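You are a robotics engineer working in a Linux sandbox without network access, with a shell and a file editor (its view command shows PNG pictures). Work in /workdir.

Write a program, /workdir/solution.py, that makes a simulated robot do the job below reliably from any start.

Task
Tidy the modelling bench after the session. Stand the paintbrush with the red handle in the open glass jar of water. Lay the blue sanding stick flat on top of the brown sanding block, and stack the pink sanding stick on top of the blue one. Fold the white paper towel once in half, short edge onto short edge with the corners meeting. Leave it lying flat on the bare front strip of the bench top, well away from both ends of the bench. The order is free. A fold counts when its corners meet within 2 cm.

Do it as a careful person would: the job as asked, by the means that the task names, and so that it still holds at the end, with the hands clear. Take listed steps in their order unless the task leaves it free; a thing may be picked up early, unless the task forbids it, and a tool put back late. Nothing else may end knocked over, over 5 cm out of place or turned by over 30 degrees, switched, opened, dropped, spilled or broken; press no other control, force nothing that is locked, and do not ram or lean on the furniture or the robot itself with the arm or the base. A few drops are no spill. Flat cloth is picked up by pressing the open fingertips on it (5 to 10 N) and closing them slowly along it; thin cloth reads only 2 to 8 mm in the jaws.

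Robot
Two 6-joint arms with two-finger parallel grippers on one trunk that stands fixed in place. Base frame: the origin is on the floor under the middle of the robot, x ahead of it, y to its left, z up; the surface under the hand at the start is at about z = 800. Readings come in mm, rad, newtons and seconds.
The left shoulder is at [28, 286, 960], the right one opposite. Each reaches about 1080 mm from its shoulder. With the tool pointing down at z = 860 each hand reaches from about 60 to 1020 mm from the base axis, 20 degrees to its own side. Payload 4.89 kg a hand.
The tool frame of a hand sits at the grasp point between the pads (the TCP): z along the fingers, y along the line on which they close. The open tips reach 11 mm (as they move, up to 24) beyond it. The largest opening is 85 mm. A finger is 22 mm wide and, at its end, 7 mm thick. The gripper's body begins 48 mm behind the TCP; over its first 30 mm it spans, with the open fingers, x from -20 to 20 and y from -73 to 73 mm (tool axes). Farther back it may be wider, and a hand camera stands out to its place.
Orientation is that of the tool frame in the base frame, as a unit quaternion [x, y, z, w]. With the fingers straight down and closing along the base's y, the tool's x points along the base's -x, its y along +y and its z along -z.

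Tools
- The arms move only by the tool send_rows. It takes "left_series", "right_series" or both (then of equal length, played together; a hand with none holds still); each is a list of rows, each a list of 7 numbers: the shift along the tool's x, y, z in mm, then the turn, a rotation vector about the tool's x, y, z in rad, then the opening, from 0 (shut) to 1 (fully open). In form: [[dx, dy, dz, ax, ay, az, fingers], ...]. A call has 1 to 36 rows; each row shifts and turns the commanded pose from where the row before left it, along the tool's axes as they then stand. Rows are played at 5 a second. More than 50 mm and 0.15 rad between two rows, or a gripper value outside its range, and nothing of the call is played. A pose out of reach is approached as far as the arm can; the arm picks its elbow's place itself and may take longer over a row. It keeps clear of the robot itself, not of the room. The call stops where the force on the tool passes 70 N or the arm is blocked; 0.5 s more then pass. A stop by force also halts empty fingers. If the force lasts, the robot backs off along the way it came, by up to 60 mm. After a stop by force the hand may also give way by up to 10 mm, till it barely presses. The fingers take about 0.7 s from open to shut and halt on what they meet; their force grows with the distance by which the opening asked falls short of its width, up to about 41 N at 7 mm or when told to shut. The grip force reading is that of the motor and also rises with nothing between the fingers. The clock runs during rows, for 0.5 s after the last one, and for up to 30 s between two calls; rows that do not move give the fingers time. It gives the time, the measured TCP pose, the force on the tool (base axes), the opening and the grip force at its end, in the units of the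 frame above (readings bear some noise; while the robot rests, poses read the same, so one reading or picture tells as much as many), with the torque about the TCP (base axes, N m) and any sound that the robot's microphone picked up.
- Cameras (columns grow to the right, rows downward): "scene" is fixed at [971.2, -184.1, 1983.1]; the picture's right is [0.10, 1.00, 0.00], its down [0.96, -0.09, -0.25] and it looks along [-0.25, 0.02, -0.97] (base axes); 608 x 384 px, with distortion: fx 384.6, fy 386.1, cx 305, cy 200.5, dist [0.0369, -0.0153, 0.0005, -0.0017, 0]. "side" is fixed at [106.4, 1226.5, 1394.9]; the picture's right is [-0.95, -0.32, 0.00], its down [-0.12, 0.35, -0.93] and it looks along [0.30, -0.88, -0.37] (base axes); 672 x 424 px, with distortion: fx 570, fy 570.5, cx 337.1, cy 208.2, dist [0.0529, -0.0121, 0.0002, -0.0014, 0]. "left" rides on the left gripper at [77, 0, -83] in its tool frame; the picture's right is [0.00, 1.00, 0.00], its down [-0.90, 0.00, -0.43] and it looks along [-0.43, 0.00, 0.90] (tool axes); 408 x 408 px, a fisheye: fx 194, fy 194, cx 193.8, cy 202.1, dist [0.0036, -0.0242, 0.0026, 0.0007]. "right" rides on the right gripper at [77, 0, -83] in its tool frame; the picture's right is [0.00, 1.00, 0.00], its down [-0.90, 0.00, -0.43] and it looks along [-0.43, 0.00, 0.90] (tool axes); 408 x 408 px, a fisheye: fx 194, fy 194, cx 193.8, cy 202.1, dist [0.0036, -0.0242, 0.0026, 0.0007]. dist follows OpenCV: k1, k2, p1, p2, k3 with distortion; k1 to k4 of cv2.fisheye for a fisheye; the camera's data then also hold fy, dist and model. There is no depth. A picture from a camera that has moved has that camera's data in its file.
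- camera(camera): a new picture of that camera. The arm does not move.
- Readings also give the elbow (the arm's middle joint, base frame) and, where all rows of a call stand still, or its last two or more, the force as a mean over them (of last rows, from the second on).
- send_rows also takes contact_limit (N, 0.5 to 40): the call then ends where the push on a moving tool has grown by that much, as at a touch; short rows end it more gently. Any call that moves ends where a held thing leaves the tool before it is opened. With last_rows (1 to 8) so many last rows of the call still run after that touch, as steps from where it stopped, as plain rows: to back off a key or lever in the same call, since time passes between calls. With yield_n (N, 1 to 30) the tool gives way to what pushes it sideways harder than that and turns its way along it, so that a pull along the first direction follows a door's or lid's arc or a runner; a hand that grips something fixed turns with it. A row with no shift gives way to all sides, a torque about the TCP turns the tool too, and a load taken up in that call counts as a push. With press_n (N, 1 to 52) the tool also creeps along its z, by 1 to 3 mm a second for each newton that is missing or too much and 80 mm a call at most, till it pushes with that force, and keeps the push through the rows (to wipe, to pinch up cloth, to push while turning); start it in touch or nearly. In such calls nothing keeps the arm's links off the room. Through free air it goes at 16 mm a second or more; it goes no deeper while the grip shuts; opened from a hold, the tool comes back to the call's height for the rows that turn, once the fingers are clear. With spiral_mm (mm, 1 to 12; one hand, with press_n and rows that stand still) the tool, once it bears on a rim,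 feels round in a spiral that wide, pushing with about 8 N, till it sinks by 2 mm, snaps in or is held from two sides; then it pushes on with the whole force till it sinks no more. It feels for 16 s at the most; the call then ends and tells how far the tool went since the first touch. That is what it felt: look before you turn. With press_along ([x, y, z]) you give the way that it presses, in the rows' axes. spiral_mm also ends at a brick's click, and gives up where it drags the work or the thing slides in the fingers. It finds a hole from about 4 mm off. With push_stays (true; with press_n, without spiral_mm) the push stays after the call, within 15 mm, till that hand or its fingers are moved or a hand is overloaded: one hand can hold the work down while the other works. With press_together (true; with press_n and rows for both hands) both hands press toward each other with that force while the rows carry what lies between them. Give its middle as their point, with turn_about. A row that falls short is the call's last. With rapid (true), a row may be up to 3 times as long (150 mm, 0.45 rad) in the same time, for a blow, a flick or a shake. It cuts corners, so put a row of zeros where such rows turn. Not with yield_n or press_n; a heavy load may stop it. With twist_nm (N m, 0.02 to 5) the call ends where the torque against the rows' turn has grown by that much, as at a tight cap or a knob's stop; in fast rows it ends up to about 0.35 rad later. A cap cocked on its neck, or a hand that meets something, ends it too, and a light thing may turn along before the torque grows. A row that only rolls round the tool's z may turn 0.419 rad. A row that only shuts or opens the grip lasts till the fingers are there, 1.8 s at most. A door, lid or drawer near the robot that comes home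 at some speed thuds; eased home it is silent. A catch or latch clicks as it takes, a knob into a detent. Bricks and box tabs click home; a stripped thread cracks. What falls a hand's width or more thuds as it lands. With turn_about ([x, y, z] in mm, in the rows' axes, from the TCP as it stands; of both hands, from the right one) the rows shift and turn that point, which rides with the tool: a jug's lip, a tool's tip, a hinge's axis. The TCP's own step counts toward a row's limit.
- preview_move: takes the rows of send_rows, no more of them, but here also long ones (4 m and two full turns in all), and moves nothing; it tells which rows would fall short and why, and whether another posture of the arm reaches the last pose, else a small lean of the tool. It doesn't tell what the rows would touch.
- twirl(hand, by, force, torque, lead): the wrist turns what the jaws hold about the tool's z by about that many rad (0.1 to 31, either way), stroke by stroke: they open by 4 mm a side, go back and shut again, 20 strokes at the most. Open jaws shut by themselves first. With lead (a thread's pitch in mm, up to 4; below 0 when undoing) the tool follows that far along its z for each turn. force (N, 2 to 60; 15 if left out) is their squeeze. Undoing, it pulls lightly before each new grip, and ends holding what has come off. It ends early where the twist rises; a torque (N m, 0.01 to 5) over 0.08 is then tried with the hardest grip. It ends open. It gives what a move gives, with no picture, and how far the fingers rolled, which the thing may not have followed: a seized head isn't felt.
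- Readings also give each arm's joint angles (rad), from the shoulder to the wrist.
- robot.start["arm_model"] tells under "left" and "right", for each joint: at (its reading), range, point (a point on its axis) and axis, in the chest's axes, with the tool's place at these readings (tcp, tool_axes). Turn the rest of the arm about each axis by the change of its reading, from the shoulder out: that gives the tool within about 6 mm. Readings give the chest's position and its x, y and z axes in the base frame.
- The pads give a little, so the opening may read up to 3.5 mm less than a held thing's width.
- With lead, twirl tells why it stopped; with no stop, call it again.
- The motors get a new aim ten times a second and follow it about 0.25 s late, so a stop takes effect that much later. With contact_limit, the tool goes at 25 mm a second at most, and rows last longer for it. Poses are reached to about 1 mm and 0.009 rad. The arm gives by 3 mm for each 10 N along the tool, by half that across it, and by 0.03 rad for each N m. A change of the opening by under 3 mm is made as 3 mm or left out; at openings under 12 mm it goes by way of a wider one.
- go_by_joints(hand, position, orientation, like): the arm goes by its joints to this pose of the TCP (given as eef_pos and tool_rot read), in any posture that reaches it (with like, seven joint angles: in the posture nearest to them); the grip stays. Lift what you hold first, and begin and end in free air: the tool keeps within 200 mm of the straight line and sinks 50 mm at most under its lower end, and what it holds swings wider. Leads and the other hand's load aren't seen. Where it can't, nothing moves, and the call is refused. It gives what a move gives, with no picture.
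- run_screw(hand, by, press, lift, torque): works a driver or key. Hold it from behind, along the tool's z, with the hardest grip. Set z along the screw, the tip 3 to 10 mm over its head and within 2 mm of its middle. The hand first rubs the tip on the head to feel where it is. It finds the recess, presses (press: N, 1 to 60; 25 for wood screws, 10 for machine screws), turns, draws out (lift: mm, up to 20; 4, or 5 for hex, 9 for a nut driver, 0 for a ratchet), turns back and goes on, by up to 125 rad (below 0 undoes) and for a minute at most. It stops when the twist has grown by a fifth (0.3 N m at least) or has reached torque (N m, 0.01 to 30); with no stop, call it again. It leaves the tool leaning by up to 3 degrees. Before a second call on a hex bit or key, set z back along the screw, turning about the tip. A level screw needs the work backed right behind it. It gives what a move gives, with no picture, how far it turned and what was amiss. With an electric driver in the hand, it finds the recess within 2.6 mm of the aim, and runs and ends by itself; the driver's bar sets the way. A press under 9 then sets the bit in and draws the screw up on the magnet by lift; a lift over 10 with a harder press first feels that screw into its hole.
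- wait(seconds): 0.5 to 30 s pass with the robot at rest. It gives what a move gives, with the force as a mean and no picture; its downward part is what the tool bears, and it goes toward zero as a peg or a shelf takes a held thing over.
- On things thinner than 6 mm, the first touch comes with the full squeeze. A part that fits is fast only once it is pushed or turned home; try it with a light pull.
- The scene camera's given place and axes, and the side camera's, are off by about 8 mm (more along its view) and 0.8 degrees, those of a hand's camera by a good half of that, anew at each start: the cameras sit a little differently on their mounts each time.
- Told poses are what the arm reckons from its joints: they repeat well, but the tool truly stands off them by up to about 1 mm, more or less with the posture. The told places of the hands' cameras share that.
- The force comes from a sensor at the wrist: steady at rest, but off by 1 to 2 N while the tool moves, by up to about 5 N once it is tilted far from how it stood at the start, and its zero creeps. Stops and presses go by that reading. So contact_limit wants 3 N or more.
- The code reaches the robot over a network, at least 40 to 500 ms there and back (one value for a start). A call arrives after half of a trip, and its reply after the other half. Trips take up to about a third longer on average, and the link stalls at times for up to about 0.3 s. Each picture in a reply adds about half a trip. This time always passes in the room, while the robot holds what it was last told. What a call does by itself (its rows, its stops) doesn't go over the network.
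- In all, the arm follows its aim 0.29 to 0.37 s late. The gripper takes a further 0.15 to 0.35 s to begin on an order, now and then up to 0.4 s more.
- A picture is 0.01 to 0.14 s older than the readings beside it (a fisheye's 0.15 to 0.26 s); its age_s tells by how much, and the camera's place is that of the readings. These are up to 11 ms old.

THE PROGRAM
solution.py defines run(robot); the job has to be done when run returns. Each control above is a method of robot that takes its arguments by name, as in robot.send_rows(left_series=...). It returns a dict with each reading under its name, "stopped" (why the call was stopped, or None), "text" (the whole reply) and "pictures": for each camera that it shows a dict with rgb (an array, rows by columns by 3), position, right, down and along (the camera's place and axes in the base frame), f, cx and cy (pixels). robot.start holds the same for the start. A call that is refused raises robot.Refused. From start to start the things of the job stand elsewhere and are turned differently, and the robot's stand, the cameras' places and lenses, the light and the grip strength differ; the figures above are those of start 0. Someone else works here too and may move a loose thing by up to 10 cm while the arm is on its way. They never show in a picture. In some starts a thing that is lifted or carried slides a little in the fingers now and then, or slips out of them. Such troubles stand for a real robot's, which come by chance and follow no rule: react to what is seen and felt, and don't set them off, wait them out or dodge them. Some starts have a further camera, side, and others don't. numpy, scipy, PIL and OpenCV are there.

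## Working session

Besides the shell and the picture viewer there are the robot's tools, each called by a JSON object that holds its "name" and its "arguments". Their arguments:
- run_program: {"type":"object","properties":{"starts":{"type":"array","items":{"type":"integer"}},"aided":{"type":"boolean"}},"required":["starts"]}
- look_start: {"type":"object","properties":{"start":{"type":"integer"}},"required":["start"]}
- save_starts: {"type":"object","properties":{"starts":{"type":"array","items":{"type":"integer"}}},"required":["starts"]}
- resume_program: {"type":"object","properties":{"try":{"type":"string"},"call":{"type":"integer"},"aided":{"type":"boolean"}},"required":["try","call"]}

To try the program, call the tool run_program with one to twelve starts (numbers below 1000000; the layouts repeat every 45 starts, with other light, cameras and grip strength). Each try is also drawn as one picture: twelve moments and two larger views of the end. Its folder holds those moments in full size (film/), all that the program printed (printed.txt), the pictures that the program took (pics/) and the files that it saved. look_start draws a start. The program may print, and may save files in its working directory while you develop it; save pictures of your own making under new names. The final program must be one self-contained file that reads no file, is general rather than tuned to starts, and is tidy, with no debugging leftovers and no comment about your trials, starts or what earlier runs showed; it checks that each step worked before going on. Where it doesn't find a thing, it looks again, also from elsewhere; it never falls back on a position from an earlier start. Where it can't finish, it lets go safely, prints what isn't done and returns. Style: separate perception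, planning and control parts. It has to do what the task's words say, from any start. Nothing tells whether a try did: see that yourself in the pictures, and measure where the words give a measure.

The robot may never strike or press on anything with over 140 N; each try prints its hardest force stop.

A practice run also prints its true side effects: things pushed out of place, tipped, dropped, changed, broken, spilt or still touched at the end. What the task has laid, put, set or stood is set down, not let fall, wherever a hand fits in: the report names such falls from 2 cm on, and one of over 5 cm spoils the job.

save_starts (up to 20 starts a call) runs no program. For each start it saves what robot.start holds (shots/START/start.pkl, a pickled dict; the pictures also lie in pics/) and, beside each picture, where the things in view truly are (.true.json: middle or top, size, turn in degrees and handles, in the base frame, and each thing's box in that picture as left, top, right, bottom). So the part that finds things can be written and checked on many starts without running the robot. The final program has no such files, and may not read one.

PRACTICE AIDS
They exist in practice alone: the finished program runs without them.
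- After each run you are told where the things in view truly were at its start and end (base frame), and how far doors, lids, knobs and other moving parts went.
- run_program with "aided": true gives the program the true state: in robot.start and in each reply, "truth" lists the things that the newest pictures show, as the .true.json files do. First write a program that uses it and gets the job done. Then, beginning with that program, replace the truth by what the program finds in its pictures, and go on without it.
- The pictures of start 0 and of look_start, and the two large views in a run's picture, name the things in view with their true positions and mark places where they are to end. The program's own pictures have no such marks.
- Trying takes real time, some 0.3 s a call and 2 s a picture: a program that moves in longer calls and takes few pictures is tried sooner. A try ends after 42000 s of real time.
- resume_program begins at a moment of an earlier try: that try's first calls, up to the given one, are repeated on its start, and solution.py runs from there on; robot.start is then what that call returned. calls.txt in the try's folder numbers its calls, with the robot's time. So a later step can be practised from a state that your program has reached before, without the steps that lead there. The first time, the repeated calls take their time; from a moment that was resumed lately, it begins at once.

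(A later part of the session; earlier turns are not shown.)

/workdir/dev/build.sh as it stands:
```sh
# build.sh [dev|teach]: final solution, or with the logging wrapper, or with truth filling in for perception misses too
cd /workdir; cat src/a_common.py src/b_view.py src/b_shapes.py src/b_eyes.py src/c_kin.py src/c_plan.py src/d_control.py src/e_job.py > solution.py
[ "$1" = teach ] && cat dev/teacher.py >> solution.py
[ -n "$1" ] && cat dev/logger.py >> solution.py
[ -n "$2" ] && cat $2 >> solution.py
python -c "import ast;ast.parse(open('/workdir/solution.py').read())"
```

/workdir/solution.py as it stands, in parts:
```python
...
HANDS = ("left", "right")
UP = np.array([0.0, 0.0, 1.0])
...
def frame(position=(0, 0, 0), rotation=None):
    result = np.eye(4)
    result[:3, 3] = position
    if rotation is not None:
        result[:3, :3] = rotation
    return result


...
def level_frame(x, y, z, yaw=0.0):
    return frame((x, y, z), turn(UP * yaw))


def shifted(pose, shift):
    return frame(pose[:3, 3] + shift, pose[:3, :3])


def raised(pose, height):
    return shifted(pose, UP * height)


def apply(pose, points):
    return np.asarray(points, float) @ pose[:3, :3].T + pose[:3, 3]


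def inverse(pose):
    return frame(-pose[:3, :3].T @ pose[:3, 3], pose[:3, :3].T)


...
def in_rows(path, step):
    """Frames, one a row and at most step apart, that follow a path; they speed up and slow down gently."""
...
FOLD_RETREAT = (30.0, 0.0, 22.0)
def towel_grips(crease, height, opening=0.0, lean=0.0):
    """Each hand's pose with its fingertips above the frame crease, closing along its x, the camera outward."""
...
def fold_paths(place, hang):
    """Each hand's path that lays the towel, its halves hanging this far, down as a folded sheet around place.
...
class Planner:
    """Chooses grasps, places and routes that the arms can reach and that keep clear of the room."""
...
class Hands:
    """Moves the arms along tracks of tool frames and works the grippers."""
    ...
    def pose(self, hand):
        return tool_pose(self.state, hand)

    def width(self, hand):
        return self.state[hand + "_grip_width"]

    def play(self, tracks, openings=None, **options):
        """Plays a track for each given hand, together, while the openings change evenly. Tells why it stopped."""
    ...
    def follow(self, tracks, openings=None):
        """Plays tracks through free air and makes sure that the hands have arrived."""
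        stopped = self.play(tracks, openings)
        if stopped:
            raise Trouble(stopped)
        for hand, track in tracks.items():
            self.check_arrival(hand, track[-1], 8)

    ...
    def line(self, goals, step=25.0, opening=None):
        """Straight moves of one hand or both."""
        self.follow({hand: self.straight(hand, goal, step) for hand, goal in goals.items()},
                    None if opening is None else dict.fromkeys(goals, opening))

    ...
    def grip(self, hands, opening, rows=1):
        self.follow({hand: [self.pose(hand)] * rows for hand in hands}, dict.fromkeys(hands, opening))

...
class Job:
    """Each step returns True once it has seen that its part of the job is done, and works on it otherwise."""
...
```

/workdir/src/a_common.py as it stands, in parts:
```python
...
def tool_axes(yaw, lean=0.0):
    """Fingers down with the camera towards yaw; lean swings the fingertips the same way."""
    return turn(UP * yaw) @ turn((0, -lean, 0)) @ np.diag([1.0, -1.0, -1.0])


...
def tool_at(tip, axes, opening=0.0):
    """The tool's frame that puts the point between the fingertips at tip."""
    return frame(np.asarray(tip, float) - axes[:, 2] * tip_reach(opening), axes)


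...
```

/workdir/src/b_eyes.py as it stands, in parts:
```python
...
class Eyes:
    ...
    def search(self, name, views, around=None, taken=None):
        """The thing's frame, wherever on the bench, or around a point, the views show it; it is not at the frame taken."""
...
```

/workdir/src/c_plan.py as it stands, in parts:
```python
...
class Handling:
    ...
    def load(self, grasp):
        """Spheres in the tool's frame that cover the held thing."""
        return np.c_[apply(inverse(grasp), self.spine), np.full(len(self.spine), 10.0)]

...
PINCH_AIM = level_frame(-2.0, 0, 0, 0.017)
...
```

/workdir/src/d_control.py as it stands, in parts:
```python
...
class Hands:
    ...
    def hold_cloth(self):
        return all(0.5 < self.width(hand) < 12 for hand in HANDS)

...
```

View /workdir/view/a.png

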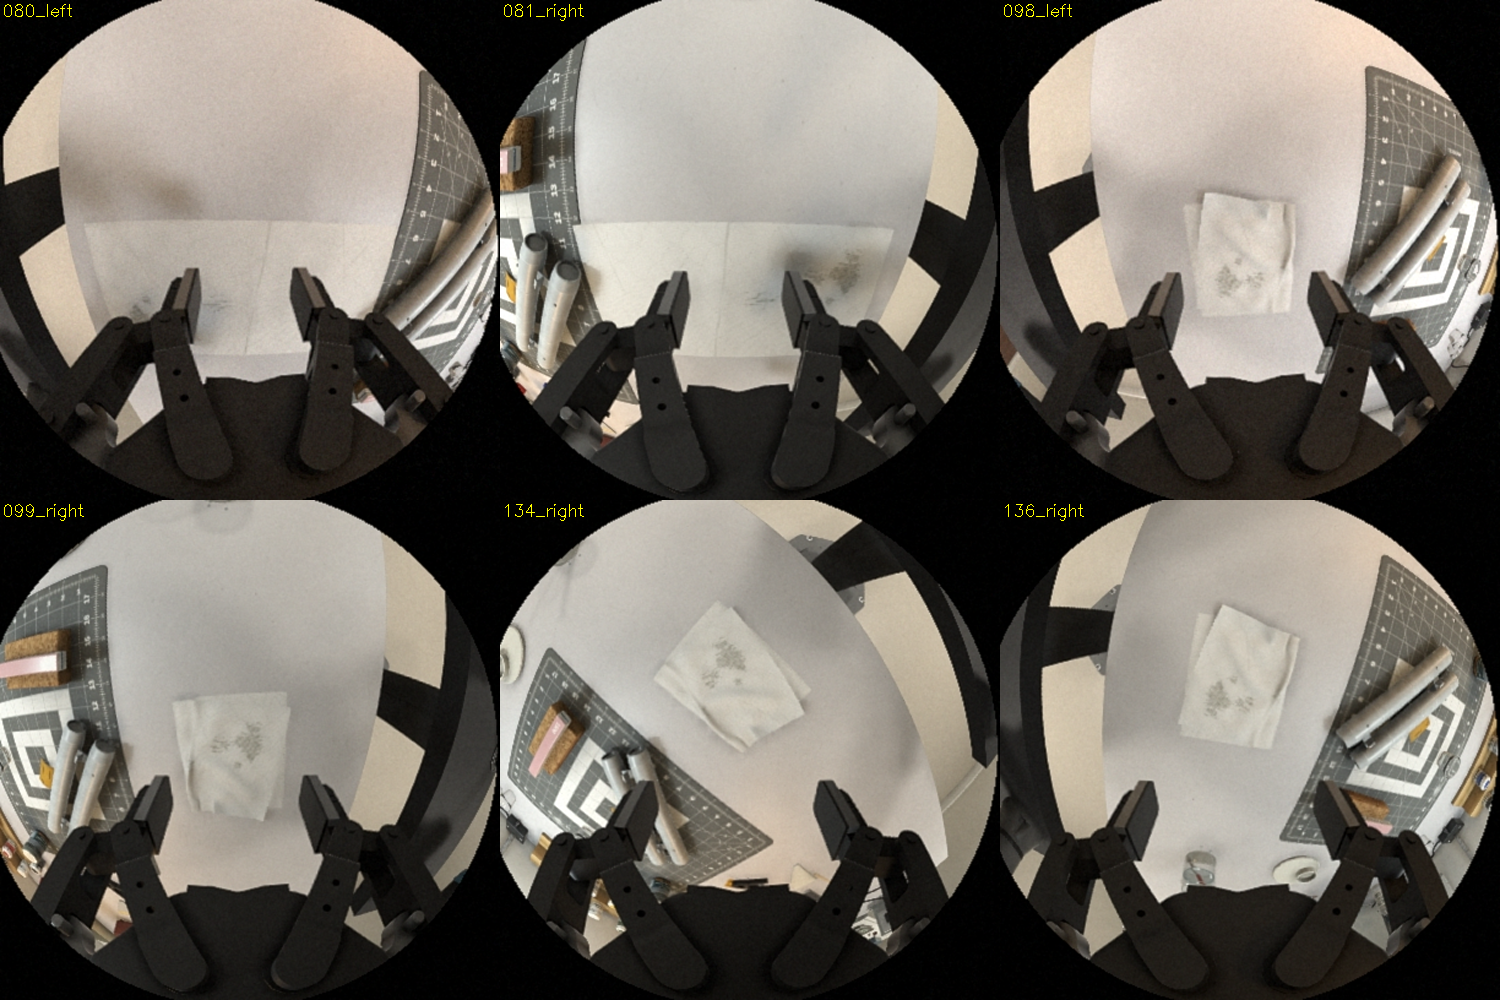

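```bash
cd /workdir/dev; cat > t79.py <<'E'
import glob,re,pickle,os,numpy as np
for d in sorted(glob.glob('/workdir/runs/0[12]*')):
    r=os.path.basename(d)
    if os.path.exists(d+'/log.pkl') and int(r[:3])>=12:
        try: L=pickle.load(open(d+'/log.pkl','rb'))
        except Exception: continue
        P=[(i,rep) for i,(n,kw,rep) in enumerate(L) if n=='send_rows' and kw.get('press_n') and kw['left_series'][-1][6]<0.01]
        if not P: continue
        T=[t for n,kw,rep in L for t in rep.get('truth',[]) if t['name']=='paper towel']; c=np.array(T[-1]['own_corners'])
        print(r[:3],r[9:],' | '.join(f"w {rep['left_grip_width']:.1f} {rep['right_grip_width']:.1f} dt {rep['time_s']-L[i-1][2]['time_s']:.1f} F {L[i-1][2]['left_wrist_force'][2]:.1f} {L[i-1][2]['right_wrist_force'][2]:.1f}>{rep['left_wrist_force'][2]:.1f} {rep['right_wrist_force'][2]:.1f}" for i,rep in P),'gaps',round(np.linalg.norm(c[0]-c[1])),round(np.linalg.norm(c[2]-c[3])))
for d in sorted(glob.glob('/workdir/runs/02[4578]*')):
    t=[(float(m[1]),m[2]) for m in (re.match(r'\d+ ([\d.]+) s (\w+)',l) for l in open(d+'/calls.txt')) if m]
    s=''.join(n[0] for _,n in t); m=re.search('ccscc(s{8,})cc',s)
    if m:
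        a=m.start(1); print(os.path.basename(d)[9:],len(m[1]),round(t[a+2][0]-t[a+1][0],1),end='; ')
E
python t79.py
```

```text
012 0 w 2.1 1.6 dt 14.3 F 8.5 6.5>8.4 9.9 gaps 8 14
012 10 w 1.4 1.4 dt 8.2 F 9.2 8.0>10.8 11.0 gaps 8 8
012 2 w 0.0 1.7 dt 21.6 F 6.7 8.4>7.3 9.7 | w 1.7 1.7 dt 23.2 F 7.3 8.0>9.9 7.6 gaps 10 15
012 28 w 2.0 1.6 dt 9.7 F 8.8 9.1>6.0 8.1 gaps 8 8
012 3 w 1.6 1.6 dt 9.8 F 7.6 10.3>8.2 9.7 gaps 6 6
012 5 w 1.4 1.4 dt 16.1 F 7.2 9.0>8.0 8.0 gaps 5 5Traceback (most recent call last):
  File "/workdir/dev/t79.py", line 10, in <module>
    print(r[:3],r[9:],' | '.join(f"w {rep['left_grip_width']:.1f} {rep['right_grip_width']:.1f} dt {rep['time_s']-L[i-1][2]['time_s']:.1f} F {L[i-1][2]['left_wrist_force'][2]:.1f} {L[i-1][2]['right_wrist_force'][2]:.1f}>{rep['left_wrist_force'][2]:.1f} {rep['right_wrist_force'][2]:.1f}" for i,rep in P),'gaps',round(np.linalg.norm(c[0]-c[1])),round(np.linalg.norm(c[2]-c[3])))
                      ~~~~~~~~~~^^^^^^^^^^^^^^^^^^^^^^^^^^^^^^^^^^^^^^^^^^^^^^^^^^^^^^^^^^^^^^^^^^^^^^^^^^^^^^^^^^^^^^^^^^^^^^^^^^^^^^^^^^^^^^^^^^^^^^^^^^^^^^^^^^^^^^^^^^^^^^^^^^^^^^^^^^^^^^^^^^^^^^^^^^^^^^^^^^^^^^^^^^^^^^^^^^^^^^^^^^^^^^^^^^^^^^^^^^^^^^^^^^^^^^^^^^^^^^^^^^^^^^^^^^^^^^^^^^^^^^^^^^^^^^^
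  File "/workdir/dev/t79.py", line 10, in <genexpr>
    print(r[:3],r[9:],' | '.join(f"w {rep['left_grip_width']:.1f} {rep['right_grip_width']:.1f} dt {rep['time_s']-L[i-1][2]['time_s']:.1f} F {L[i-1][2]['left_wrist_force'][2]:.1f} {L[i-1][2]['right_wrist_force'][2]:.1f}>{rep['left_wrist_force'][2]:.1f} {rep['right_wrist_force'][2]:.1f}" for i,rep in P),'gaps',round(np.linalg.norm(c[0]-c[1])),round(np.linalg.norm(c[2]-c[3])))
                                                                                                                  ~~~~~~~~~^^^^^^^^^^
KeyError: 'time_s'
```

```bash
cd /workdir/dev; python - <<'E'
s=open('t79.py').read()
s=s.replace("        P=[(i,rep)","        T=[t for n,kw,rep in L for t in rep.get('truth',[]) if t['name']=='paper towel']; L=[x for x in L if 'time_s' in x[2]]\n        P=[(i,rep)")
s=s.replace("        T=[t for n,kw,rep in L for t in rep.get('truth',[]) if t['name']=='paper towel']; c=","        c=")
s=s.replace("int(r[:3])>=12","int(r[:3])>=19")
open('t79.py','w').write(s)
E
python t79.py 2>&1 | cut -c1-900; grep -n "resume\|def run" e3.py e4.py x_*.py | head; tail -5 ../runs/028_start3097/calls.txt
```

```text
019 1 w 1.7 1.7 dt 10.9 F 9.2 9.0>6.4 8.9 gaps 9 9
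019 11 w 1.6 1.6 dt 13.1 F 9.0 9.0>9.5 6.6 gaps 10 9
019 13 w 1.8 1.8 dt 9.9 F 8.9 9.4>7.4 9.6 gaps 9 6
019 14 w 2.0 2.0 dt 8.1 F 8.3 8.5>6.7 8.8 gaps 9 9
019 16 w 1.6 1.9 dt 11.7 F 8.6 8.1>8.1 7.1 gaps 7 8
019 7 w 1.6 1.6 dt 8.5 F 8.7 9.7>7.8 8.2 gaps 8 9
020 1047 w 1.6 1.6 dt 9.8 F 9.0 8.3>6.1 10.5 gaps 6 8
020 1052 w 1.5 1.5 dt 20.5 F 9.0 9.0>6.5 6.2 gaps 9 10
020 1053 w 1.5 1.5 dt 12.9 F 8.0 9.4>7.8 7.3 gaps 5 6
020 1055 w 1.4 2.2 dt 15.6 F 7.9 6.7>6.3 7.1 gaps 10 15
020 1059 w 1.5 1.5 dt 9.7 F 8.5 9.3>6.3 9.2 gaps 7 7
020 1062 w 1.6 1.6 dt 20.4 F 8.3 7.8>8.8 9.4 gaps 6 9
020 1065 w 1.5 1.5 dt 12.1 F 5.9 6.4>17.8 7.8 gaps 8 7
020 1066 w 1.6 1.6 dt 13.6 F 8.7 7.6>8.1 9.8 gaps 5 5
021 1067 w 1.5 1.5 dt 7.7 F 8.3 8.6>7.2 6.4 gaps 6 6
021 1068 w 2.1 2.1 dt 8.1 F 8.5 8.5>6.7 8.9 gaps 6 6
021 1069 w 1.9 1.9 dt 14.4 F 8.1 8.6>7.1 7.5 gaps 8 8
021 1070 w 1.6 1.6 dt 11.2 F 7.7 8.6>6.3 7.6 gaps 7 6
022 1071 w 1.4 1.4 dt 5.4 F 8.5 7.7>6.5 8.5 gaps 8 9
022 1072 w 1.5 1.5 dt 3.9 F 7.4 7.4>7.1 9.1 gaps 6 6
022 1073 w 2.0 2.0 dt 8.9 F 8.8 8.9>8.1 6.7 gaps 9 13
022 1074 w 1.7 1.7 dt 9.7 F 8.0 7.5>8.1 9.0 gaps 8 6
022 1075 w 1.5 1.5 dt 19.8 F 6.5 10.2>9.7 8.6 gaps 9 6
023 1068 w 1.6 1.6 dt 7.1 F 7.6 8.1>6.9 7.5 gaps 5 5
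023 1076 w 1.6 1.6 dt 11.7 F 6.7 7.1>8.4 9.9 gaps 7 5
023 1077 w 2.0 2.0 dt 14.4 F 7.6 7.4>7.9 8.9 gaps 5 4
023 1078 w 1.9 1.9 dt 8.7 F 8.6 7.0>8.4 7.9 gaps 8 7
2029 10 15.1; 2031 10 8.4; 2033 10 8.4; 2034 10 8.5; 2044 10 10.6; 2047 10 11.7; 2048 10 7.2; 2050 10 12.5; 2051 10 14.8; 2069 10 15.8; 3015 10 8.9; 3016 10 10.0; 3017 10 6.3; 3018 10 6.4; 3020 10 6.6; 3022 10 4.9; 3025 10 10.8; 3026 10 9.5; 3027 10 9.9; 3028 10 8.9; 3029 10 11.4; 3030 10 10.1; 3076 10 8.4; 3077 12 8.3; 3078 10 12.6; 3080 10 10.4; 3081 10 14.9; 3084 10 6.4; 3087 10 8.6; 3088 10 20.9; 3089 10 6.0; 3090 10 6.3; 3091 10 11.0; 3092 10 7.5; 3093 10 15.3; 3094 10 8.9; 3095 10 11.8; 3096 10 8.5; 3097 12 11.4; 3098 10 8.6; 3099 10 12.5; 3100 10 8.7; 3101 10 10.9; 3102 10 19.6; 3103 10 6.3; 3123 10 8.6; 
e3.py:11:def run(robot):
e4.py:2:def run(robot):
110 303.7 s camera
111 308.9 s send_rows
112 309.4 s camera
113 311.4 s send_rows
114 314.7 s send_rows
```

```bash
cd /workdir/dev; cat logger.py; echo ----; cat e4.py | head -50; echo ----; python - <<'E'
import pickle,glob
L=pickle.load(open('/workdir/runs/026_start3031/log.pkl','rb'))
print([k for k in L[0][2]]); 
for n,kw,rep in L:
    for t in rep.get('truth',[]):
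        if t['name']=='paper towel': last=t
print(last)
L=pickle.load(open('/workdir/runs/012_start2/log.pkl','rb'))
for i,(n,kw,rep) in enumerate(L):
    if kw.get('press_n'): print(i,rep.get('text','')[:400].replace('\n',' / ')); print(rep['left_eef_pos'],rep['right_eef_pos'],rep['left_grip_width'],rep['right_grip_width'],[t['own_corners'] for t in rep.get('truth',[]) if t['name']=='paper towel'])
E
```

```text
import pickle as _pickle, time as _time
_CAP=230
class _Logged:
    def __init__(s,robot):
        s._r=robot; s.start=robot.start; s.Refused=robot.Refused; s.log=[('start',{},s._strip(robot.start))]; s.t0=_time.time()
    def _strip(s,r):
        r=dict(r); r.pop('text',None); r['pictures']={c:{k:v for k,v in p.items() if k!='rgb'} for c,p in r.get('pictures',{}).items()}; return r
    def __getattr__(s,n):
        f=getattr(s._r,n)
        def g(**kw):
            if len(s.log)>_CAP: raise SystemExit('call cap')
            r=f(**kw); x=s._strip(r); x['real']=_time.time()-s.t0; s.log.append((n,kw,x)); return r
        return g
_run=run
def run(robot):
    r=_Logged(robot)
    try: _run(r)
    except SystemExit as e: print(e)
    finally: _pickle.dump(r.log,open('log.pkl','wb')); print('real',round(_time.time()-r.t0),'cpu',round(_time.process_time()))
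----

def run(robot):
    job=Job(robot); planner,hands,eyes=job.planner,job.hands,job.eyes
    planner.bench=eyes.bench(); hand='right'
    eyes.look('right','scene'); planner.jar=eyes.find('jar'); out=[]
    H=BRUSH_HANDLING
    V=[(.15,-118,0,8,.4),(0,-118,0,8,.4),(.3,-118,0,8,.4),(.15,-118,3.5,8,.4),(.15,-118,0,1,.4),(.15,-118,3.5,1,.4),(.15,-90,0,8,.4),(.15,-90,3.5,1,.4),
       (.15,-118,0,8,-1),(0,-118,3.5,1,-1),(0,-90,3.5,1,0),(.3,-118,3.5,1,0),(.15,-118,0,1,1.5),(.15,-90,3.5,1,1.5)]
    for k,(lean,x,sq,rows,spare) in enumerate(V):
        try:
            goal=eyes.find('brush')@H.grasp(x,0,lean)
            if k==0: hands.travel({hand:raised(goal,30)},24)
            hands.line({hand:raised(goal,4)},step=15,opening=24)
            hands.feel_down(hand,10)
            adv=tip_reach(6)-tip_reach(24)
            hands.line({hand:raised(hands.pose(hand),adv+spare)})
            z0=hands.pose(hand)[2,3]; t0=hands.state['time_s']
            st=hands.play({hand:[raised(hands.pose(hand),0.02*j*(rows>1)) for j in range(rows)]},{hand:sq})
            s=hands.state; r='w%.1f g%.0f F%.0f dz%.1f t%.1f'%(s['right_grip_width'],s['right_grasp_force'],s['right_wrist_force'][2],hands.pose(hand)[2,3]-z0,s['time_s']-t0)
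            low=hands.pose(hand)
            st=hands.play({hand:list(glide(low,raised(low,15),12))+[raised(low,15)]*6})
            eyes.look(hand); s=hands.state
            r+=' | w%.1f g%.0f z%d'%(s['right_grip_width'],s['right_grasp_force'],eyes.T['wide brush']['centre'][2]-804)
            hands.play({hand:glide(hands.pose(hand),raised(low,.5),12)})
            hands.grip([hand],24)
            hands.line({hand:raised(low,15)}); eyes.look(hand)
        except Trouble as t: r='T '+str(t)[-60:]
        print((lean,x,sq,rows,spare),r)
----
['stopped', 'time_s', 'left_eef_pos', 'left_tool_rot', 'left_wrist_force', 'left_moment', 'left_grip_width', 'left_grasp_force', 'left_joint angles', 'left_elbow', 'right_eef_pos', 'right_tool_rot', 'right_wrist_force', 'right_moment', 'right_grip_width', 'right_grasp_force', 'right_joint angles', 'right_elbow', 'chest position', 'chest axes', 'truth', 'pictures', 'arm_model']
{'name': 'paper towel', 'centre': [620.0, 0.0, 801.0], 'corners': [[764.0, -69.0, 804.0], [755.0, 86.0, 800.0], [476.0, 68.0, 803.0], [486.0, -86.0, 803.0]], 'top_z': 804.0, 'own_corners': [[486.0, -86.0, 803.0], [764.0, -69.0, 804.0], [755.0, 86.0, 800.0], [476.0, 68.0, 803.0]], 'lies_open': 1.0}
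59 
[461.6, 9.9, 821.5] [469.8, -111.6, 821.3] 51.7 51.7 [[[337.0, -137.0, 803.0], [613.0, -120.0, 804.0], [605.0, 35.0, 801.0], [326.0, 17.0, 803.0]]]
60 
[461.8, 9.9, 824.7] [469.3, -111.5, 824.9] 0.0 1.7 [[[362.0, -134.0, 803.0], [588.0, -120.0, 801.0], [578.0, 34.0, 800.0], [353.0, 21.0, 803.0]]]
83 
[467.1, 13.8, 821.4] [470.7, -109.4, 821.1] 51.7 52.5 [[[352.0, -128.0, 803.0], [595.0, -122.0, 801.0], [587.0, 33.0, 800.0], [353.0, 26.0, 803.0]]]
84 
[467.3, 13.7, 824.7] [470.5, -109.3, 825.0] 1.7 1.7 [[[379.0, -127.0, 803.0], [570.0, -123.0, 801.0], [563.0, 32.0, 800.0], [383.0, 28.0, 803.0]]]
```

```bash
cd /workdir/dev; python - <<'E'
import pickle
s=pickle.load(open('/workdir/shots/0/start.pkl','rb'))
open('x_exp.py','w').write('''

_MODEL=%r
class Exp:
    def __init__(s,robot):
        st=dict(robot.start); st.setdefault('arm_model',_MODEL); st.setdefault('chest position',[0,0,960.1])
        s.robot=robot; s.planner=Planner(st); s.hands=Hands(robot,s.planner); s.job=Job.__new__(Job); s.job.hands=s.hands
        s.c=(s.hands.pose('left')[:3,3]+s.hands.pose('right')[:3,3])/2*(1,1,0)+UP*800
        d=s.hands.pose('left')[:3,3]-s.hands.pose('right')[:3,3]; s.crease=level_frame(*s.c,np.arctan2(d[1],d[0])-np.pi/2)
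    def towel(s):
        T=[t for t in s.hands.state.get('truth',[]) if t['name']=='paper towel']
        if not T: T=[t for t in s.robot.camera(camera='scene').get('truth',[]) if t['name']=='paper towel']
        return T[0] if T else None
    def show(s,tag,pics=False):
        t=s.towel(); h=s.hands
        if pics:
            for c in HANDS: s.robot.camera(camera=c)
        if t is None: print(tag,'no truth'); return
        c=apply(inverse(s.crease),t['own_corners'])
        print(tag,'w %%.1f %%.1f'%%(h.width('left'),h.width('right')),'z %%.0f'%%h.pose('left')[2,3],' '.join('%%d,%%d,%%d'%%tuple(p) for p in c),'top %%d'%%(t['top_z']-800),'gaps %%d %%d'%%(np.linalg.norm(c[0]-c[1]),np.linalg.norm(c[2]-c[3])))
    def press(s,rows,opening,force=8.0):
        h=s.hands
        tracks={hand:[h.pose(hand)@frame((0.025*row*(opening==0),0,0)) for row in range(1,rows+1)] for hand in HANDS}
        return h.play(tracks,dict.fromkeys(HANDS,opening),press_n=force)
    def to_z(s,z,step=17):
        h=s.hands; h.line({hand:raised(h.pose(hand),z-h.pose(hand)[2,3]) for hand in HANDS},step=step)
    def fold(s,hang,pics=False):
        h=s.hands; place=level_frame(*s.c); paths=fold_paths(place,hang)
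        s.to_z(paths['left'][0][2,3]); s.show('lifted',pics)
        h.line({hand:p[0] for hand,p in paths.items()},step=17); s.show('back')
        h.follow({hand:in_rows(p,8) for hand,p in paths.items()}); s.show('laid')
        h.grip(HANDS,14); h.line({hand:shifted(p[-1],FOLD_RETREAT) for hand,p in paths.items()},step=10)
        h.line(towel_grips(place,130),step=35,opening=70); s.show('done',True)
'''%s['arm_model'])
E
cat > x_a.py <<'E'
def run(robot):
    X=Exp(robot); X.show('pinch1',True)
    X.press(8,52.); X.show('opened',True)
    X.press(12,0.); X.show('pinch2',True)
    X.fold(101,True)
E
cat > exp.sh <<'E'
cd /workdir; sh dev/build.sh; cat dev/x_exp.py dev/$1 >> solution.py
E
sh exp.sh x_a.py
```

```text
(no output)
```

{"name": "resume_program", "arguments": {"try": "028_start3097", "call": 65, "aided": true}}

```text
start 3097: the program ran to its end; ended at 234 s after 19 calls; force stops 0; side effects: none; picture: runs/029_start3097/film.png
truly, at the start (base frame, mm): wide brush middle [413.0, -458.0, 804.0], turned -145.0 degrees; rinse jar middle [535.0, -328.0, 837.0], turned -109.0 degrees; medium sanding stick middle [615.0, 431.0, 804.0], turned 95.0 degrees; coarse sanding block middle [762.0, -145.0, 817.0], turned -6.0 degrees; fine sanding stick middle [522.0, 447.0, 804.0], turned -149.0 degrees; paper towel middle [520.0, 0.0, 801.0], its own corners [[386.0, -86.0, 803.0], [664.0, -69.0, 804.0], [655.0, 86.0, 800.0], [376.0, 69.0, 803.0]], 100% lying open; bench front top [495.0, -50.0, 800.0], turned -90.0 degrees; display base middle [730.0, -325.0, 810.0], turned -90.0 degrees; twin booster model middle [753.0, 46.0, 818.0], turned -126.0 degrees; round brush middle [751.0, -444.0, 804.0], turned 4.0 degrees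; curled sandpaper middle [810.0, 23.0, 804.0], its own corners [[810.0, 52.0, 802.0], [784.0, 12.0, 802.0], [811.0, -6.0, 802.0], [837.0, 35.0, 802.0]], 100% lying open; black clamp handle middle [775.0, 305.0, 807.0], turned to -0.0 degrees (shut 0.0, open 40.0); unpainted model wing middle [700.0, 375.0, 802.0], turned -95.0 degrees; fine brush middle [760.0, -477.0, 804.0], turned 7.0 degrees
truly, at the end (base frame, mm): wide brush middle [413.0, -458.0, 804.0], turned -145.0 degrees; rinse jar middle [535.0, -328.0, 837.0], turned -109.0 degrees; medium sanding stick middle [762.0, -143.0, 836.0], turned -6.0 degrees; coarse sanding block middle [762.0, -145.0, 817.0], turned -6.0 degrees; fine sanding stick middle [763.0, -143.0, 844.0], turned -6.0 degrees; paper towel middle [527.0, -1.0, 802.0], its own corners [[459.0, -71.0, 804.0], [472.0, -87.0, 800.0], [456.0, 67.0, 800.0], [471.0, 84.0, 805.0]], 46% lying open; bench front top [495.0, -50.0, 800.0], turned -90.0 degrees; twin booster model middle [753.0, 46.0, 818.0], turned -126.0 degrees; curled sandpaper middle [810.0, 23.0, 804.0], its own corners [[810.0, 52.0, 802.0], [784.0, 12.0, 802.0], [811.0, -6.0, 802.0], [837.0, 35.0, 802.0]], 100% lying open; cutting mat middle [822.0, 1.0, 801.0], turned -90.0 degrees; display base middle [730.0, -325.0, 810.0], turned -90.0 degrees; black clamp handle middle [775.0, 305.0, 807.0], turned to -0.0 degrees (shut 0.0, open 40.0); unpainted model wing middle [700.0, 375.0, 802.0], turned -95.0 degrees; spring clamp middle [787.0, 317.0, 807.0], turned -52.0 degrees; flat sandpaper middle [806.0, 301.0, 800.0], its own corners [[779.0, 316.0, 800.0], [801.0, 271.0, 800.0], [832.0, 286.0, 800.0], [810.0, 331.0, 800.0]], 100% lying open; water cup middle [917.0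, -10.0, 821.0], turned -90.0 degrees
truly, parts that move: black clamp handle turns from 0 (shut) to 40 (open) degrees: -0 at the start, -0 to -0 on the way, -0 at the end; booth fan switch turns from -13 (shut) to 13 (open) degrees: -13 at the start, -13 to -13 on the way, -13 at the end; booth light switch turns from -13 (shut) to 13 (open) degrees: -13 at the start, -13 to -13 on the way, -13 at the end; vice jaw slides from 0 (shut) to 80 (open) mm: 0 at the start, 0 to 0 on the way, 0 at the end; vice screw bar turns from 0 (shut) to 200 (open) degrees: 0 at the start, 0 to 0 on the way, 0 at the end; shaker switch turns from -13 (shut) to 13 (open) degrees: -13 at the start, -13 to -13 on the way, -13 at the end
pinch1 w 0.0 1.4 z 825 -107,-77,3 114,-80,1 117,75,0 -109,76,3 top 12 gaps 222 226
opened w 51.8 52.9 z 821 -129,-66,3 117,-83,1 125,70,2 -108,85,4 top 21 gaps 248 234
pinch2 w 1.4 1.4 z 825 -105,-73,3 91,-87,1 105,67,0 -95,79,6 top 20 gaps 197 202
lifted w 1.4 1.4 z 934 -13,-71,6 8,-87,17 15,66,4 -17,80,20 top 129 gaps 29 39
back w 1.4 1.4 z 936 -198,-54,8 -183,-72,19 -164,80,5 -196,97,22 top 131 gaps 25 39
laid w 1.4 1.4 z 826 -66,-66,4 -53,-84,0 -55,71,0 -40,87,5 top 23 gaps 23 21
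done w 70.6 69.8 z 954 -64,-66,4 -52,-83,0 -56,71,0 -39,87,5 top 14 gaps 21 23
```

```bash
cd /workdir; sh dev/build.sh; cmp solution.py versions/v4.py && echo final-v4
ls runs/029_start3097/pics | grep png | tr '\n' ' '; python - <<'E'
import cv2,glob,numpy as np,os
fs=[f for f in sorted(glob.glob('/workdir/runs/029_start3097/pics/*.png')) if f[-8:-4] in('left','ight')]
fs=fs[-10:-2]
ims=[]
for f in fs:
    im=cv2.imread(f)[130:380,70:320]; im=cv2.resize(im,(400,400),interpolation=cv2.INTER_CUBIC); cv2.putText(im,os.path.basename(f),(2,16),0,.5,(0,0,255),1); ims.append(im)
cv2.imwrite('/workdir/view/a.png',np.vstack([np.hstack(ims[0::2]),np.hstack(ims[1::2])]))
E
```

```text
final-v4
088_left.png 089_right.png 091_left.png 092_right.png 095_left.png 096_right.png 098_left.png 099_right.png 107_left.png 108_right.png 
```

View /workdir/view/a.png

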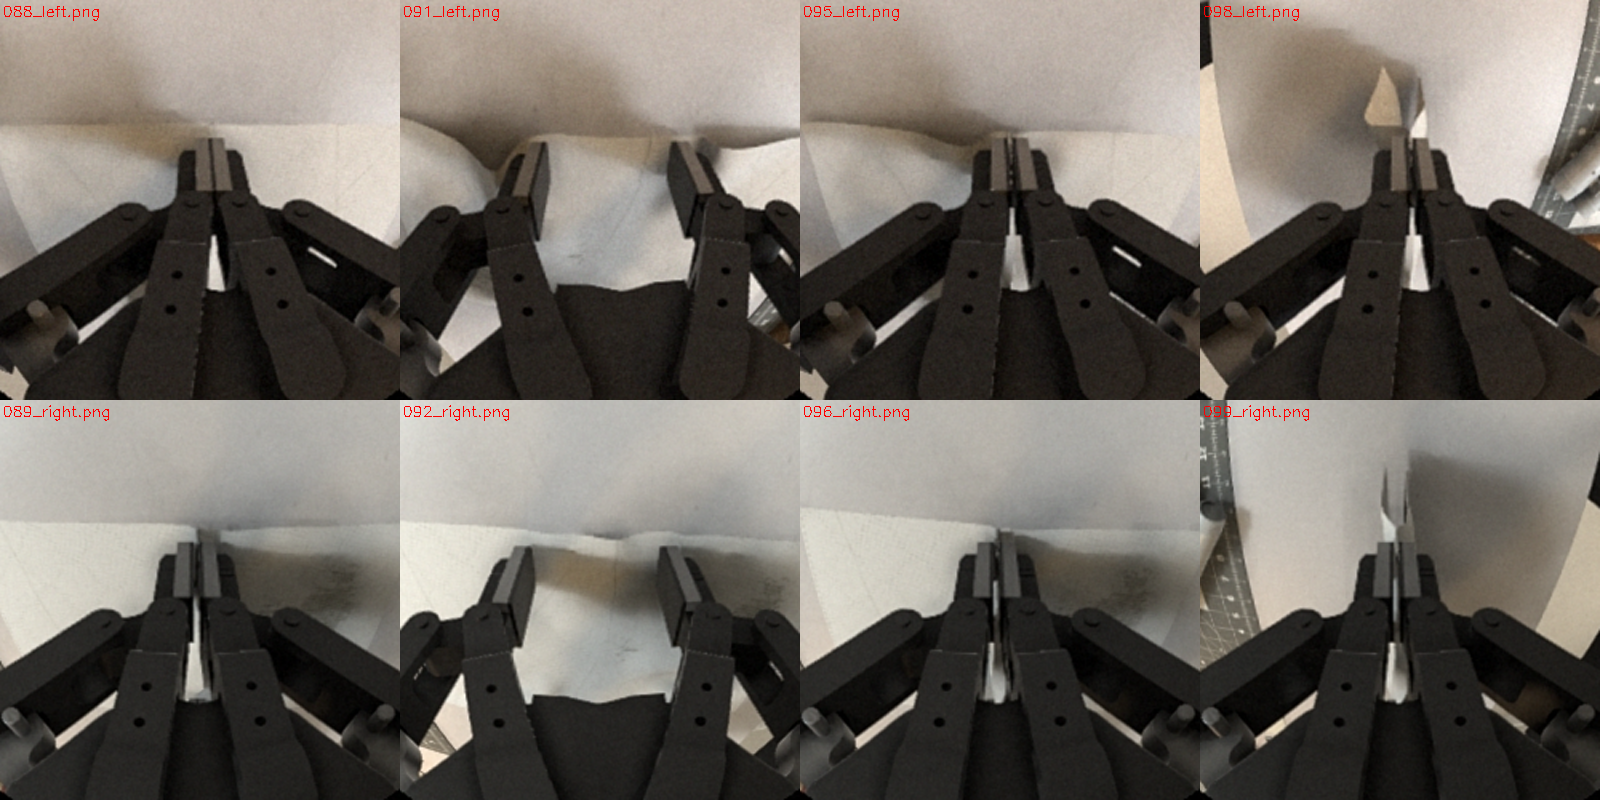

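```bash
cd /workdir/dev; cat >> x_exp.py <<'E'
    def press1(s,hand,rows,opening,force=8.0):
        h=s.hands
        return h.play({hand:[h.pose(hand)@frame((0.025*row*(opening==0),0,0)) for row in range(1,rows+1)]},{hand:opening},press_n=force)
E
cat > x_a.py <<'E'
def run(robot):
    X=Exp(robot); h=X.hands
    bad=min(HANDS,key=h.width); h.asked=dict.fromkeys(HANDS,0.0)
    h.line({bad:raised(h.pose(bad),16)},step=8); X.show('bad up')
    h.grip([bad],52.); h.line({bad:towel_grips(X.crease,8,52.)[bad]},step=12); X.show('bad open',True)
    X.press1(bad,8,52.); X.press1(bad,12,0.); X.show('pinch2',True)
    if h.hold_cloth(): X.fold(115)
E
sh exp.sh x_a.py
```

```text
(no output)
```

{"name": "resume_program", "arguments": {"try": "028_start3097", "call": 65, "aided": true}}

```text
start 3097: the program crashed; ended at 187 s after 1 calls; force stops 0; side effects: paper towel is still touched; picture: runs/030_start3097/film.png
truly, at the start (base frame, mm): wide brush middle [413.0, -458.0, 804.0], turned -145.0 degrees; rinse jar middle [535.0, -328.0, 837.0], turned -109.0 degrees; medium sanding stick middle [615.0, 431.0, 804.0], turned 95.0 degrees; coarse sanding block middle [762.0, -145.0, 817.0], turned -6.0 degrees; fine sanding stick middle [522.0, 447.0, 804.0], turned -149.0 degrees; paper towel middle [520.0, 0.0, 801.0], its own corners [[386.0, -86.0, 803.0], [664.0, -69.0, 804.0], [655.0, 86.0, 800.0], [376.0, 69.0, 803.0]], 100% lying open; bench front top [495.0, -50.0, 800.0], turned -90.0 degrees; display base middle [730.0, -325.0, 810.0], turned -90.0 degrees; twin booster model middle [753.0, 46.0, 818.0], turned -126.0 degrees; round brush middle [751.0, -444.0, 804.0], turned 4.0 degrees; curled sandpaper middle [810.0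, 23.0, 804.0], its own corners [[810.0, 52.0, 802.0], [784.0, 12.0, 802.0], [811.0, -6.0, 802.0], [837.0, 35.0, 802.0]], 100% lying open; black clamp handle middle [775.0, 305.0, 807.0], turned to -0.0 degrees (shut 0.0, open 40.0); unpainted model wing middle [700.0, 375.0, 802.0], turned -95.0 degrees; fine brush middle [760.0, -477.0, 804.0], turned 7.0 degrees
truly, at the end (base frame, mm): wide brush middle [413.0, -458.0, 804.0], turned -145.0 degrees; rinse jar middle [535.0, -328.0, 837.0], turned -109.0 degrees; medium sanding stick middle [762.0, -143.0, 836.0], turned -6.0 degrees; coarse sanding block middle [762.0, -145.0, 817.0], turned -6.0 degrees; fine sanding stick middle [763.0, -143.0, 844.0], turned -6.0 degrees; paper towel middle [519.0, -2.0, 801.0], its own corners [[417.0, -91.0, 803.0], [639.0, -71.0, 801.0], [630.0, 84.0, 800.0], [397.0, 62.0, 803.0]], 85% lying open; bench front top [495.0, -50.0, 800.0], turned -90.0 degrees; twin booster model middle [753.0, 46.0, 818.0], turned -126.0 degrees; curled sandpaper middle [810.0, 23.0, 804.0], its own corners [[810.0, 52.0, 802.0], [784.0, 12.0, 802.0], [811.0, -6.0, 802.0], [837.0, 35.0, 802.0]], 100% lying open; cutting mat middle [822.0, 1.0, 801.0], turned -90.0 degrees; display base middle [730.0, -325.0, 810.0], turned -90.0 degrees; black clamp handle middle [775.0, 305.0, 807.0], turned to -0.0 degrees (shut 0.0, open 40.0); unpainted model wing middle [700.0, 375.0, 802.0], turned -95.0 degrees; spring clamp middle [787.0, 317.0, 807.0], turned -52.0 degrees; flat sandpaper middle [806.0, 301.0, 800.0], its own corners [[779.0, 316.0, 800.0], [801.0, 271.0, 800.0], [832.0, 286.0, 800.0], [810.0, 331.0, 800.0]], 100% lying open; water cup middle [917.0, -10.0, 821.0], turned -90.0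 degrees
truly, parts that move: black clamp handle turns from 0 (shut) to 40 (open) degrees: -0 at the start, -0 to -0 on the way, -0 at the end
Traceback (most recent call last):
  File "solution.py", line 1726, in run
    h.line({bad:raised(h.pose(bad),16)},step=8); X.show('bad up')
    ~~~~~~^^^^^^^^^^^^^^^^^^^^^^^^^^^^^^^^^^^^^
  File "solution.py", line 1204, in line
    self.follow({hand: self.straight(hand, goal, step) for hand, goal in goals.items()},
    ~~~~~~~~~~~^^^^^^^^^^^^^^^^^^^^^^^^^^^^^^^^^^^^^^^^^^^^^^^^^^^^^^^^^^^^^^^^^^^^^^^^^
  File "solution.py", line 1188, in follow
    raise Trouble(stopped)
<run_path>.Trouble: stopped in row 5 (left hand): the held thing left the tool; the commanded pose is now the measured one
```

```bash
cd /workdir/dev; cat > x_a.py <<'E'
def run(robot):
    X=Exp(robot); h=X.hands
    bad=min(HANDS,key=h.width); h.asked=dict.fromkeys(HANDS,0.0)
    goal=raised(h.pose(bad),16)
    with suppress(Trouble): h.line({bad:goal},step=8)
    h.line({bad:goal},step=8); X.show('bad up')
    h.grip([bad],52.); h.line({bad:towel_grips(X.crease,8,52.)[bad]},step=12); X.show('bad open',True)
    X.press1(bad,8,52.); X.press1(bad,12,0.); X.show('pinch2',True)
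    if h.hold_cloth(): X.fold(115)
E
sh exp.sh x_a.py
```

```text
(no output)
```

{"name": "resume_program", "arguments": {"try": "028_start3097", "call": 65, "aided": true}}

```text
start 3097: the program ran to its end; ended at 232 s after 19 calls; force stops 0; side effects: none; picture: runs/031_start3097/film.png
truly, at the start (base frame, mm): wide brush middle [413.0, -458.0, 804.0], turned -145.0 degrees; rinse jar middle [535.0, -328.0, 837.0], turned -109.0 degrees; medium sanding stick middle [615.0, 431.0, 804.0], turned 95.0 degrees; coarse sanding block middle [762.0, -145.0, 817.0], turned -6.0 degrees; fine sanding stick middle [522.0, 447.0, 804.0], turned -149.0 degrees; paper towel middle [520.0, 0.0, 801.0], its own corners [[386.0, -86.0, 803.0], [664.0, -69.0, 804.0], [655.0, 86.0, 800.0], [376.0, 69.0, 803.0]], 100% lying open; bench front top [495.0, -50.0, 800.0], turned -90.0 degrees; display base middle [730.0, -325.0, 810.0], turned -90.0 degrees; twin booster model middle [753.0, 46.0, 818.0], turned -126.0 degrees; round brush middle [751.0, -444.0, 804.0], turned 4.0 degrees; curled sandpaper middle [810.0, 23.0, 804.0], its own corners [[810.0, 52.0, 802.0], [784.0, 12.0, 802.0], [811.0, -6.0, 802.0], [837.0, 35.0, 802.0]], 100% lying open; black clamp handle middle [775.0, 305.0, 807.0], turned to -0.0 degrees (shut 0.0, open 40.0); unpainted model wing middle [700.0, 375.0, 802.0], turned -95.0 degrees; fine brush middle [760.0, -477.0, 804.0], turned 7.0 degrees
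truly, at the end (base frame, mm): wide brush middle [413.0, -458.0, 804.0], turned -145.0 degrees; rinse jar middle [535.0, -328.0, 837.0], turned -109.0 degrees; medium sanding stick middle [762.0, -143.0, 836.0], turned -6.0 degrees; coarse sanding block middle [762.0, -145.0, 817.0], turned -6.0 degrees; fine sanding stick middle [763.0, -143.0, 844.0], turned -6.0 degrees; paper towel middle [528.0, 5.0, 803.0], its own corners [[457.0, -63.0, 804.0], [450.0, -60.0, 800.0], [476.0, 93.0, 800.0], [485.0, 89.0, 809.0]], 44% lying open; bench front top [495.0, -50.0, 800.0], turned -90.0 degrees; twin booster model middle [753.0, 46.0, 818.0], turned -126.0 degrees; curled sandpaper middle [810.0, 23.0, 804.0], its own corners [[810.0, 52.0, 802.0], [784.0, 12.0, 802.0], [811.0, -6.0, 802.0], [837.0, 35.0, 802.0]], 100% lying open; cutting mat middle [822.0, 1.0, 801.0], turned -90.0 degrees; display base middle [730.0, -325.0, 810.0], turned -90.0 degrees; black clamp handle middle [775.0, 305.0, 807.0], turned to -0.0 degrees (shut 0.0, open 40.0); unpainted model wing middle [700.0, 375.0, 802.0], turned -95.0 degrees; spring clamp middle [787.0, 317.0, 807.0], turned -52.0 degrees; flat sandpaper middle [806.0, 301.0, 800.0], its own corners [[779.0, 316.0, 800.0], [801.0, 271.0, 800.0], [832.0, 286.0, 800.0], [810.0, 331.0, 800.0]], 100% lying open; water cup middle [917.0, -10.0, 821.0], turned -90.0 degrees
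truly, parts that move: black clamp handle turns from 0 (shut) to 40 (open) degrees: -0 at the start, -0 to -0 on the way, -0 at the end
bad up w 0.0 1.4 z 841 -108,-82,3 114,-81,1 118,74,0 -115,71,3 top 12 gaps 222 234
bad open w 51.8 1.4 z 828 -108,-82,3 114,-81,1 118,74,0 -115,71,3 top 12 gaps 222 234
pinch2 w 1.4 1.4 z 825 -107,-61,3 114,-61,1 86,90,0 -74,89,10 top 22 gaps 221 162
lifted w 1.4 1.4 z 947 -12,-63,20 16,-64,15 18,87,37 -33,77,47 top 145 gaps 29 53
back w 1.4 1.4 z 951 -199,-44,21 -179,-44,13 -161,105,42 -211,96,51 top 148 gaps 21 51
laid w 1.4 1.4 z 826 -66,-58,4 -72,-54,0 -33,95,0 -26,91,12 top 24 gaps 7 14
done w 70.6 69.8 z 955 -65,-58,4 -72,-54,0 -34,95,0 -25,91,9 top 17 gaps 8 13
```

```bash
cd /workdir/dev; cat >> x_exp.py <<'E'
    def let_go(s):
        h=s.hands; h.asked=dict.fromkeys(HANDS,0.0)
        h.grip(HANDS,14); h.line(towel_grips(s.crease,45,14),step=10); s.show('let go')
    def smooth(s,x0=55,x1=85,force=4.0):
        h=s.hands
        def at(x,z): return {hand:s.crease@tool_at((side*x,0,z),tool_axes(side*np.pi/2),0.0) for hand,side in zip(HANDS,(1,-1))}
        def both(x,y,z): return {hand:s.crease@tool_at((side*x,side*y,z),tool_axes(side*np.pi/2),0.0) for hand,side in zip(HANDS,(1,-1))}
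        h.line(both(x0+15,61,50),opening=0.0); h.line(both(x0+15,0,50)); h.line(both(x0+15,0,8),step=12)
        h.play({hand:[h.pose(hand)]*6 for hand in HANDS},press_n=force); s.show('pressed')
        h.play({hand:[shifted(h.pose(hand),s.crease[:3,0]*side*(x1-x0)*k/10) for k in range(1,11)] for hand,side in zip(HANDS,(1,-1))},press_n=force); s.show('pulled')
        h.line({hand:raised(h.pose(hand),50) for hand in HANDS}); s.show('smoothed')
        h.line(both(x1+15,61,60)); h.line(towel_grips(s.crease,100,52.),opening=52.); s.show('above',True)
    def repinch(s):
        h=s.hands; c=np.array(s.towel()['own_corners']); e=c[1]-c[0]+c[2]-c[3]; m=c.mean(0)
        crease=level_frame(m[0],m[1],800,np.arctan2(e[1],e[0]))@PINCH_AIM
        h.line(towel_grips(crease,40,52.),opening=52.); h.line(towel_grips(crease,8,52.),step=12)
        s.press(8,52.); s.press(12,0.); s.show('pinch2')
E
cat > x_a.py <<'E'
def run(robot):
    X=Exp(robot); h=X.hands
    X.let_go(); X.smooth(); X.repinch()
    if h.hold_cloth(): X.fold(115)
E
sh exp.sh x_a.py
```

```text
(no output)
```

{"name": "resume_program", "arguments": {"try": "028_start3097", "call": 65, "aided": true}}

```text
start 3097: the program crashed; ended at 194 s after 4 calls; force stops 0; side effects: none; picture: runs/032_start3097/film.png
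truly, at the start (base frame, mm): wide brush middle [413.0, -458.0, 804.0], turned -145.0 degrees; rinse jar middle [535.0, -328.0, 837.0], turned -109.0 degrees; medium sanding stick middle [615.0, 431.0, 804.0], turned 95.0 degrees; coarse sanding block middle [762.0, -145.0, 817.0], turned -6.0 degrees; fine sanding stick middle [522.0, 447.0, 804.0], turned -149.0 degrees; paper towel middle [520.0, 0.0, 801.0], its own corners [[386.0, -86.0, 803.0], [664.0, -69.0, 804.0], [655.0, 86.0, 800.0], [376.0, 69.0, 803.0]], 100% lying open; bench front top [495.0, -50.0, 800.0], turned -90.0 degrees; display base middle [730.0, -325.0, 810.0], turned -90.0 degrees; twin booster model middle [753.0, 46.0, 818.0], turned -126.0 degrees; round brush middle [751.0, -444.0, 804.0], turned 4.0 degrees; curled sandpaper middle [810.0, 23.0, 804.0], its own corners [[810.0, 52.0, 802.0], [784.0, 12.0, 802.0], [811.0, -6.0, 802.0], [837.0, 35.0, 802.0]], 100% lying open; black clamp handle middle [775.0, 305.0, 807.0], turned to -0.0 degrees (shut 0.0, open 40.0); unpainted model wing middle [700.0, 375.0, 802.0], turned -95.0 degrees; fine brush middle [760.0, -477.0, 804.0], turned 7.0 degrees
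truly, at the end (base frame, mm): wide brush middle [413.0, -458.0, 804.0], turned -145.0 degrees; rinse jar middle [535.0, -328.0, 837.0], turned -109.0 degrees; medium sanding stick middle [762.0, -143.0, 836.0], turned -6.0 degrees; coarse sanding block middle [762.0, -145.0, 817.0], turned -6.0 degrees; fine sanding stick middle [763.0, -143.0, 844.0], turned -6.0 degrees; paper towel middle [521.0, -1.0, 801.0], its own corners [[409.0, -86.0, 803.0], [645.0, -70.0, 801.0], [636.0, 84.0, 800.0], [397.0, 68.0, 803.0]], 88% lying open; bench front top [495.0, -50.0, 800.0], turned -90.0 degrees; twin booster model middle [753.0, 46.0, 818.0], turned -126.0 degrees; curled sandpaper middle [810.0, 23.0, 804.0], its own corners [[810.0, 52.0, 802.0], [784.0, 12.0, 802.0], [811.0, -6.0, 802.0], [837.0, 35.0, 802.0]], 100% lying open; cutting mat middle [822.0, 1.0, 801.0], turned -90.0 degrees; water cup middle [917.0, -10.0, 821.0], turned -90.0 degrees; black clamp handle middle [775.0, 305.0, 807.0], turned to -0.0 degrees (shut 0.0, open 40.0); flat sandpaper middle [806.0, 301.0, 800.0], its own corners [[779.0, 316.0, 800.0], [801.0, 271.0, 800.0], [832.0, 286.0, 800.0], [810.0, 331.0, 800.0]], 100% lying open; spring clamp middle [787.0, 317.0, 807.0], turned -52.0 degrees; primer jar lid middle [928.0, 186.0, 853.0], turned -73.0 degrees; display base middle [730.0, -325.0, 810.0], turned -90.0 degrees
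truly, parts that move: black clamp handle turns from 0 (shut) to 40 (open) degrees: -0 at the start, -0 to -0 on the way, -0 at the end
let go w 14.0 13.7 z 866 -115,-77,3 120,-80,1 124,73,0 -114,77,3 top 12 gaps 236 239
Traceback (most recent call last):
  File "solution.py", line 1742, in run
    X.let_go(); X.smooth(); X.repinch()
                ~~~~~~~~^^
  File "solution.py", line 1730, in smooth
    h.line(both(x0+15,61,50),opening=0.0); h.line(both(x0+15,0,50)); h.line(both(x0+15,0,8),step=12)
                                           ~~~~~~^^^^^^^^^^^^^^^^^^
  File "solution.py", line 1204, in line
    self.follow({hand: self.straight(hand, goal, step) for hand, goal in goals.items()},
    ~~~~~~~~~~~^^^^^^^^^^^^^^^^^^^^^^^^^^^^^^^^^^^^^^^^^^^^^^^^^^^^^^^^^^^^^^^^^^^^^^^^^
  File "solution.py", line 1188, in follow
    raise Trouble(stopped)
<run_path>.Trouble: stopped in row 5 (left hand): the arm was blocked (arm near the other arm); the commanded pose is now the measured one
```

```bash
cd /workdir/dev; cat >> x_exp.py <<'E'
    def spread(s,w0=45.,force=6.0):
        h=s.hands
        h.line(towel_grips(s.crease,30,w0),opening=w0); h.line(towel_grips(s.crease,8,w0),step=12)
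        s.press(8,w0,force); s.show('astride')
        h.play({hand:[h.pose(hand)@frame((0.025*row,0,0)) for row in range(1,9)] for hand in HANDS},dict.fromkeys(HANDS,85.),press_n=force); s.show('spread')
        h.line({hand:raised(h.pose(hand),40) for hand in HANDS}); h.line(towel_grips(s.crease,130),opening=52.); s.show('above',True)
E
cat > x_a.py <<'E'
def run(robot):
    X=Exp(robot); h=X.hands
    X.let_go(); X.spread(); X.repinch()
    if h.hold_cloth(): X.fold(115)
E
sh exp.sh x_a.py
```

```text
(no output)
```

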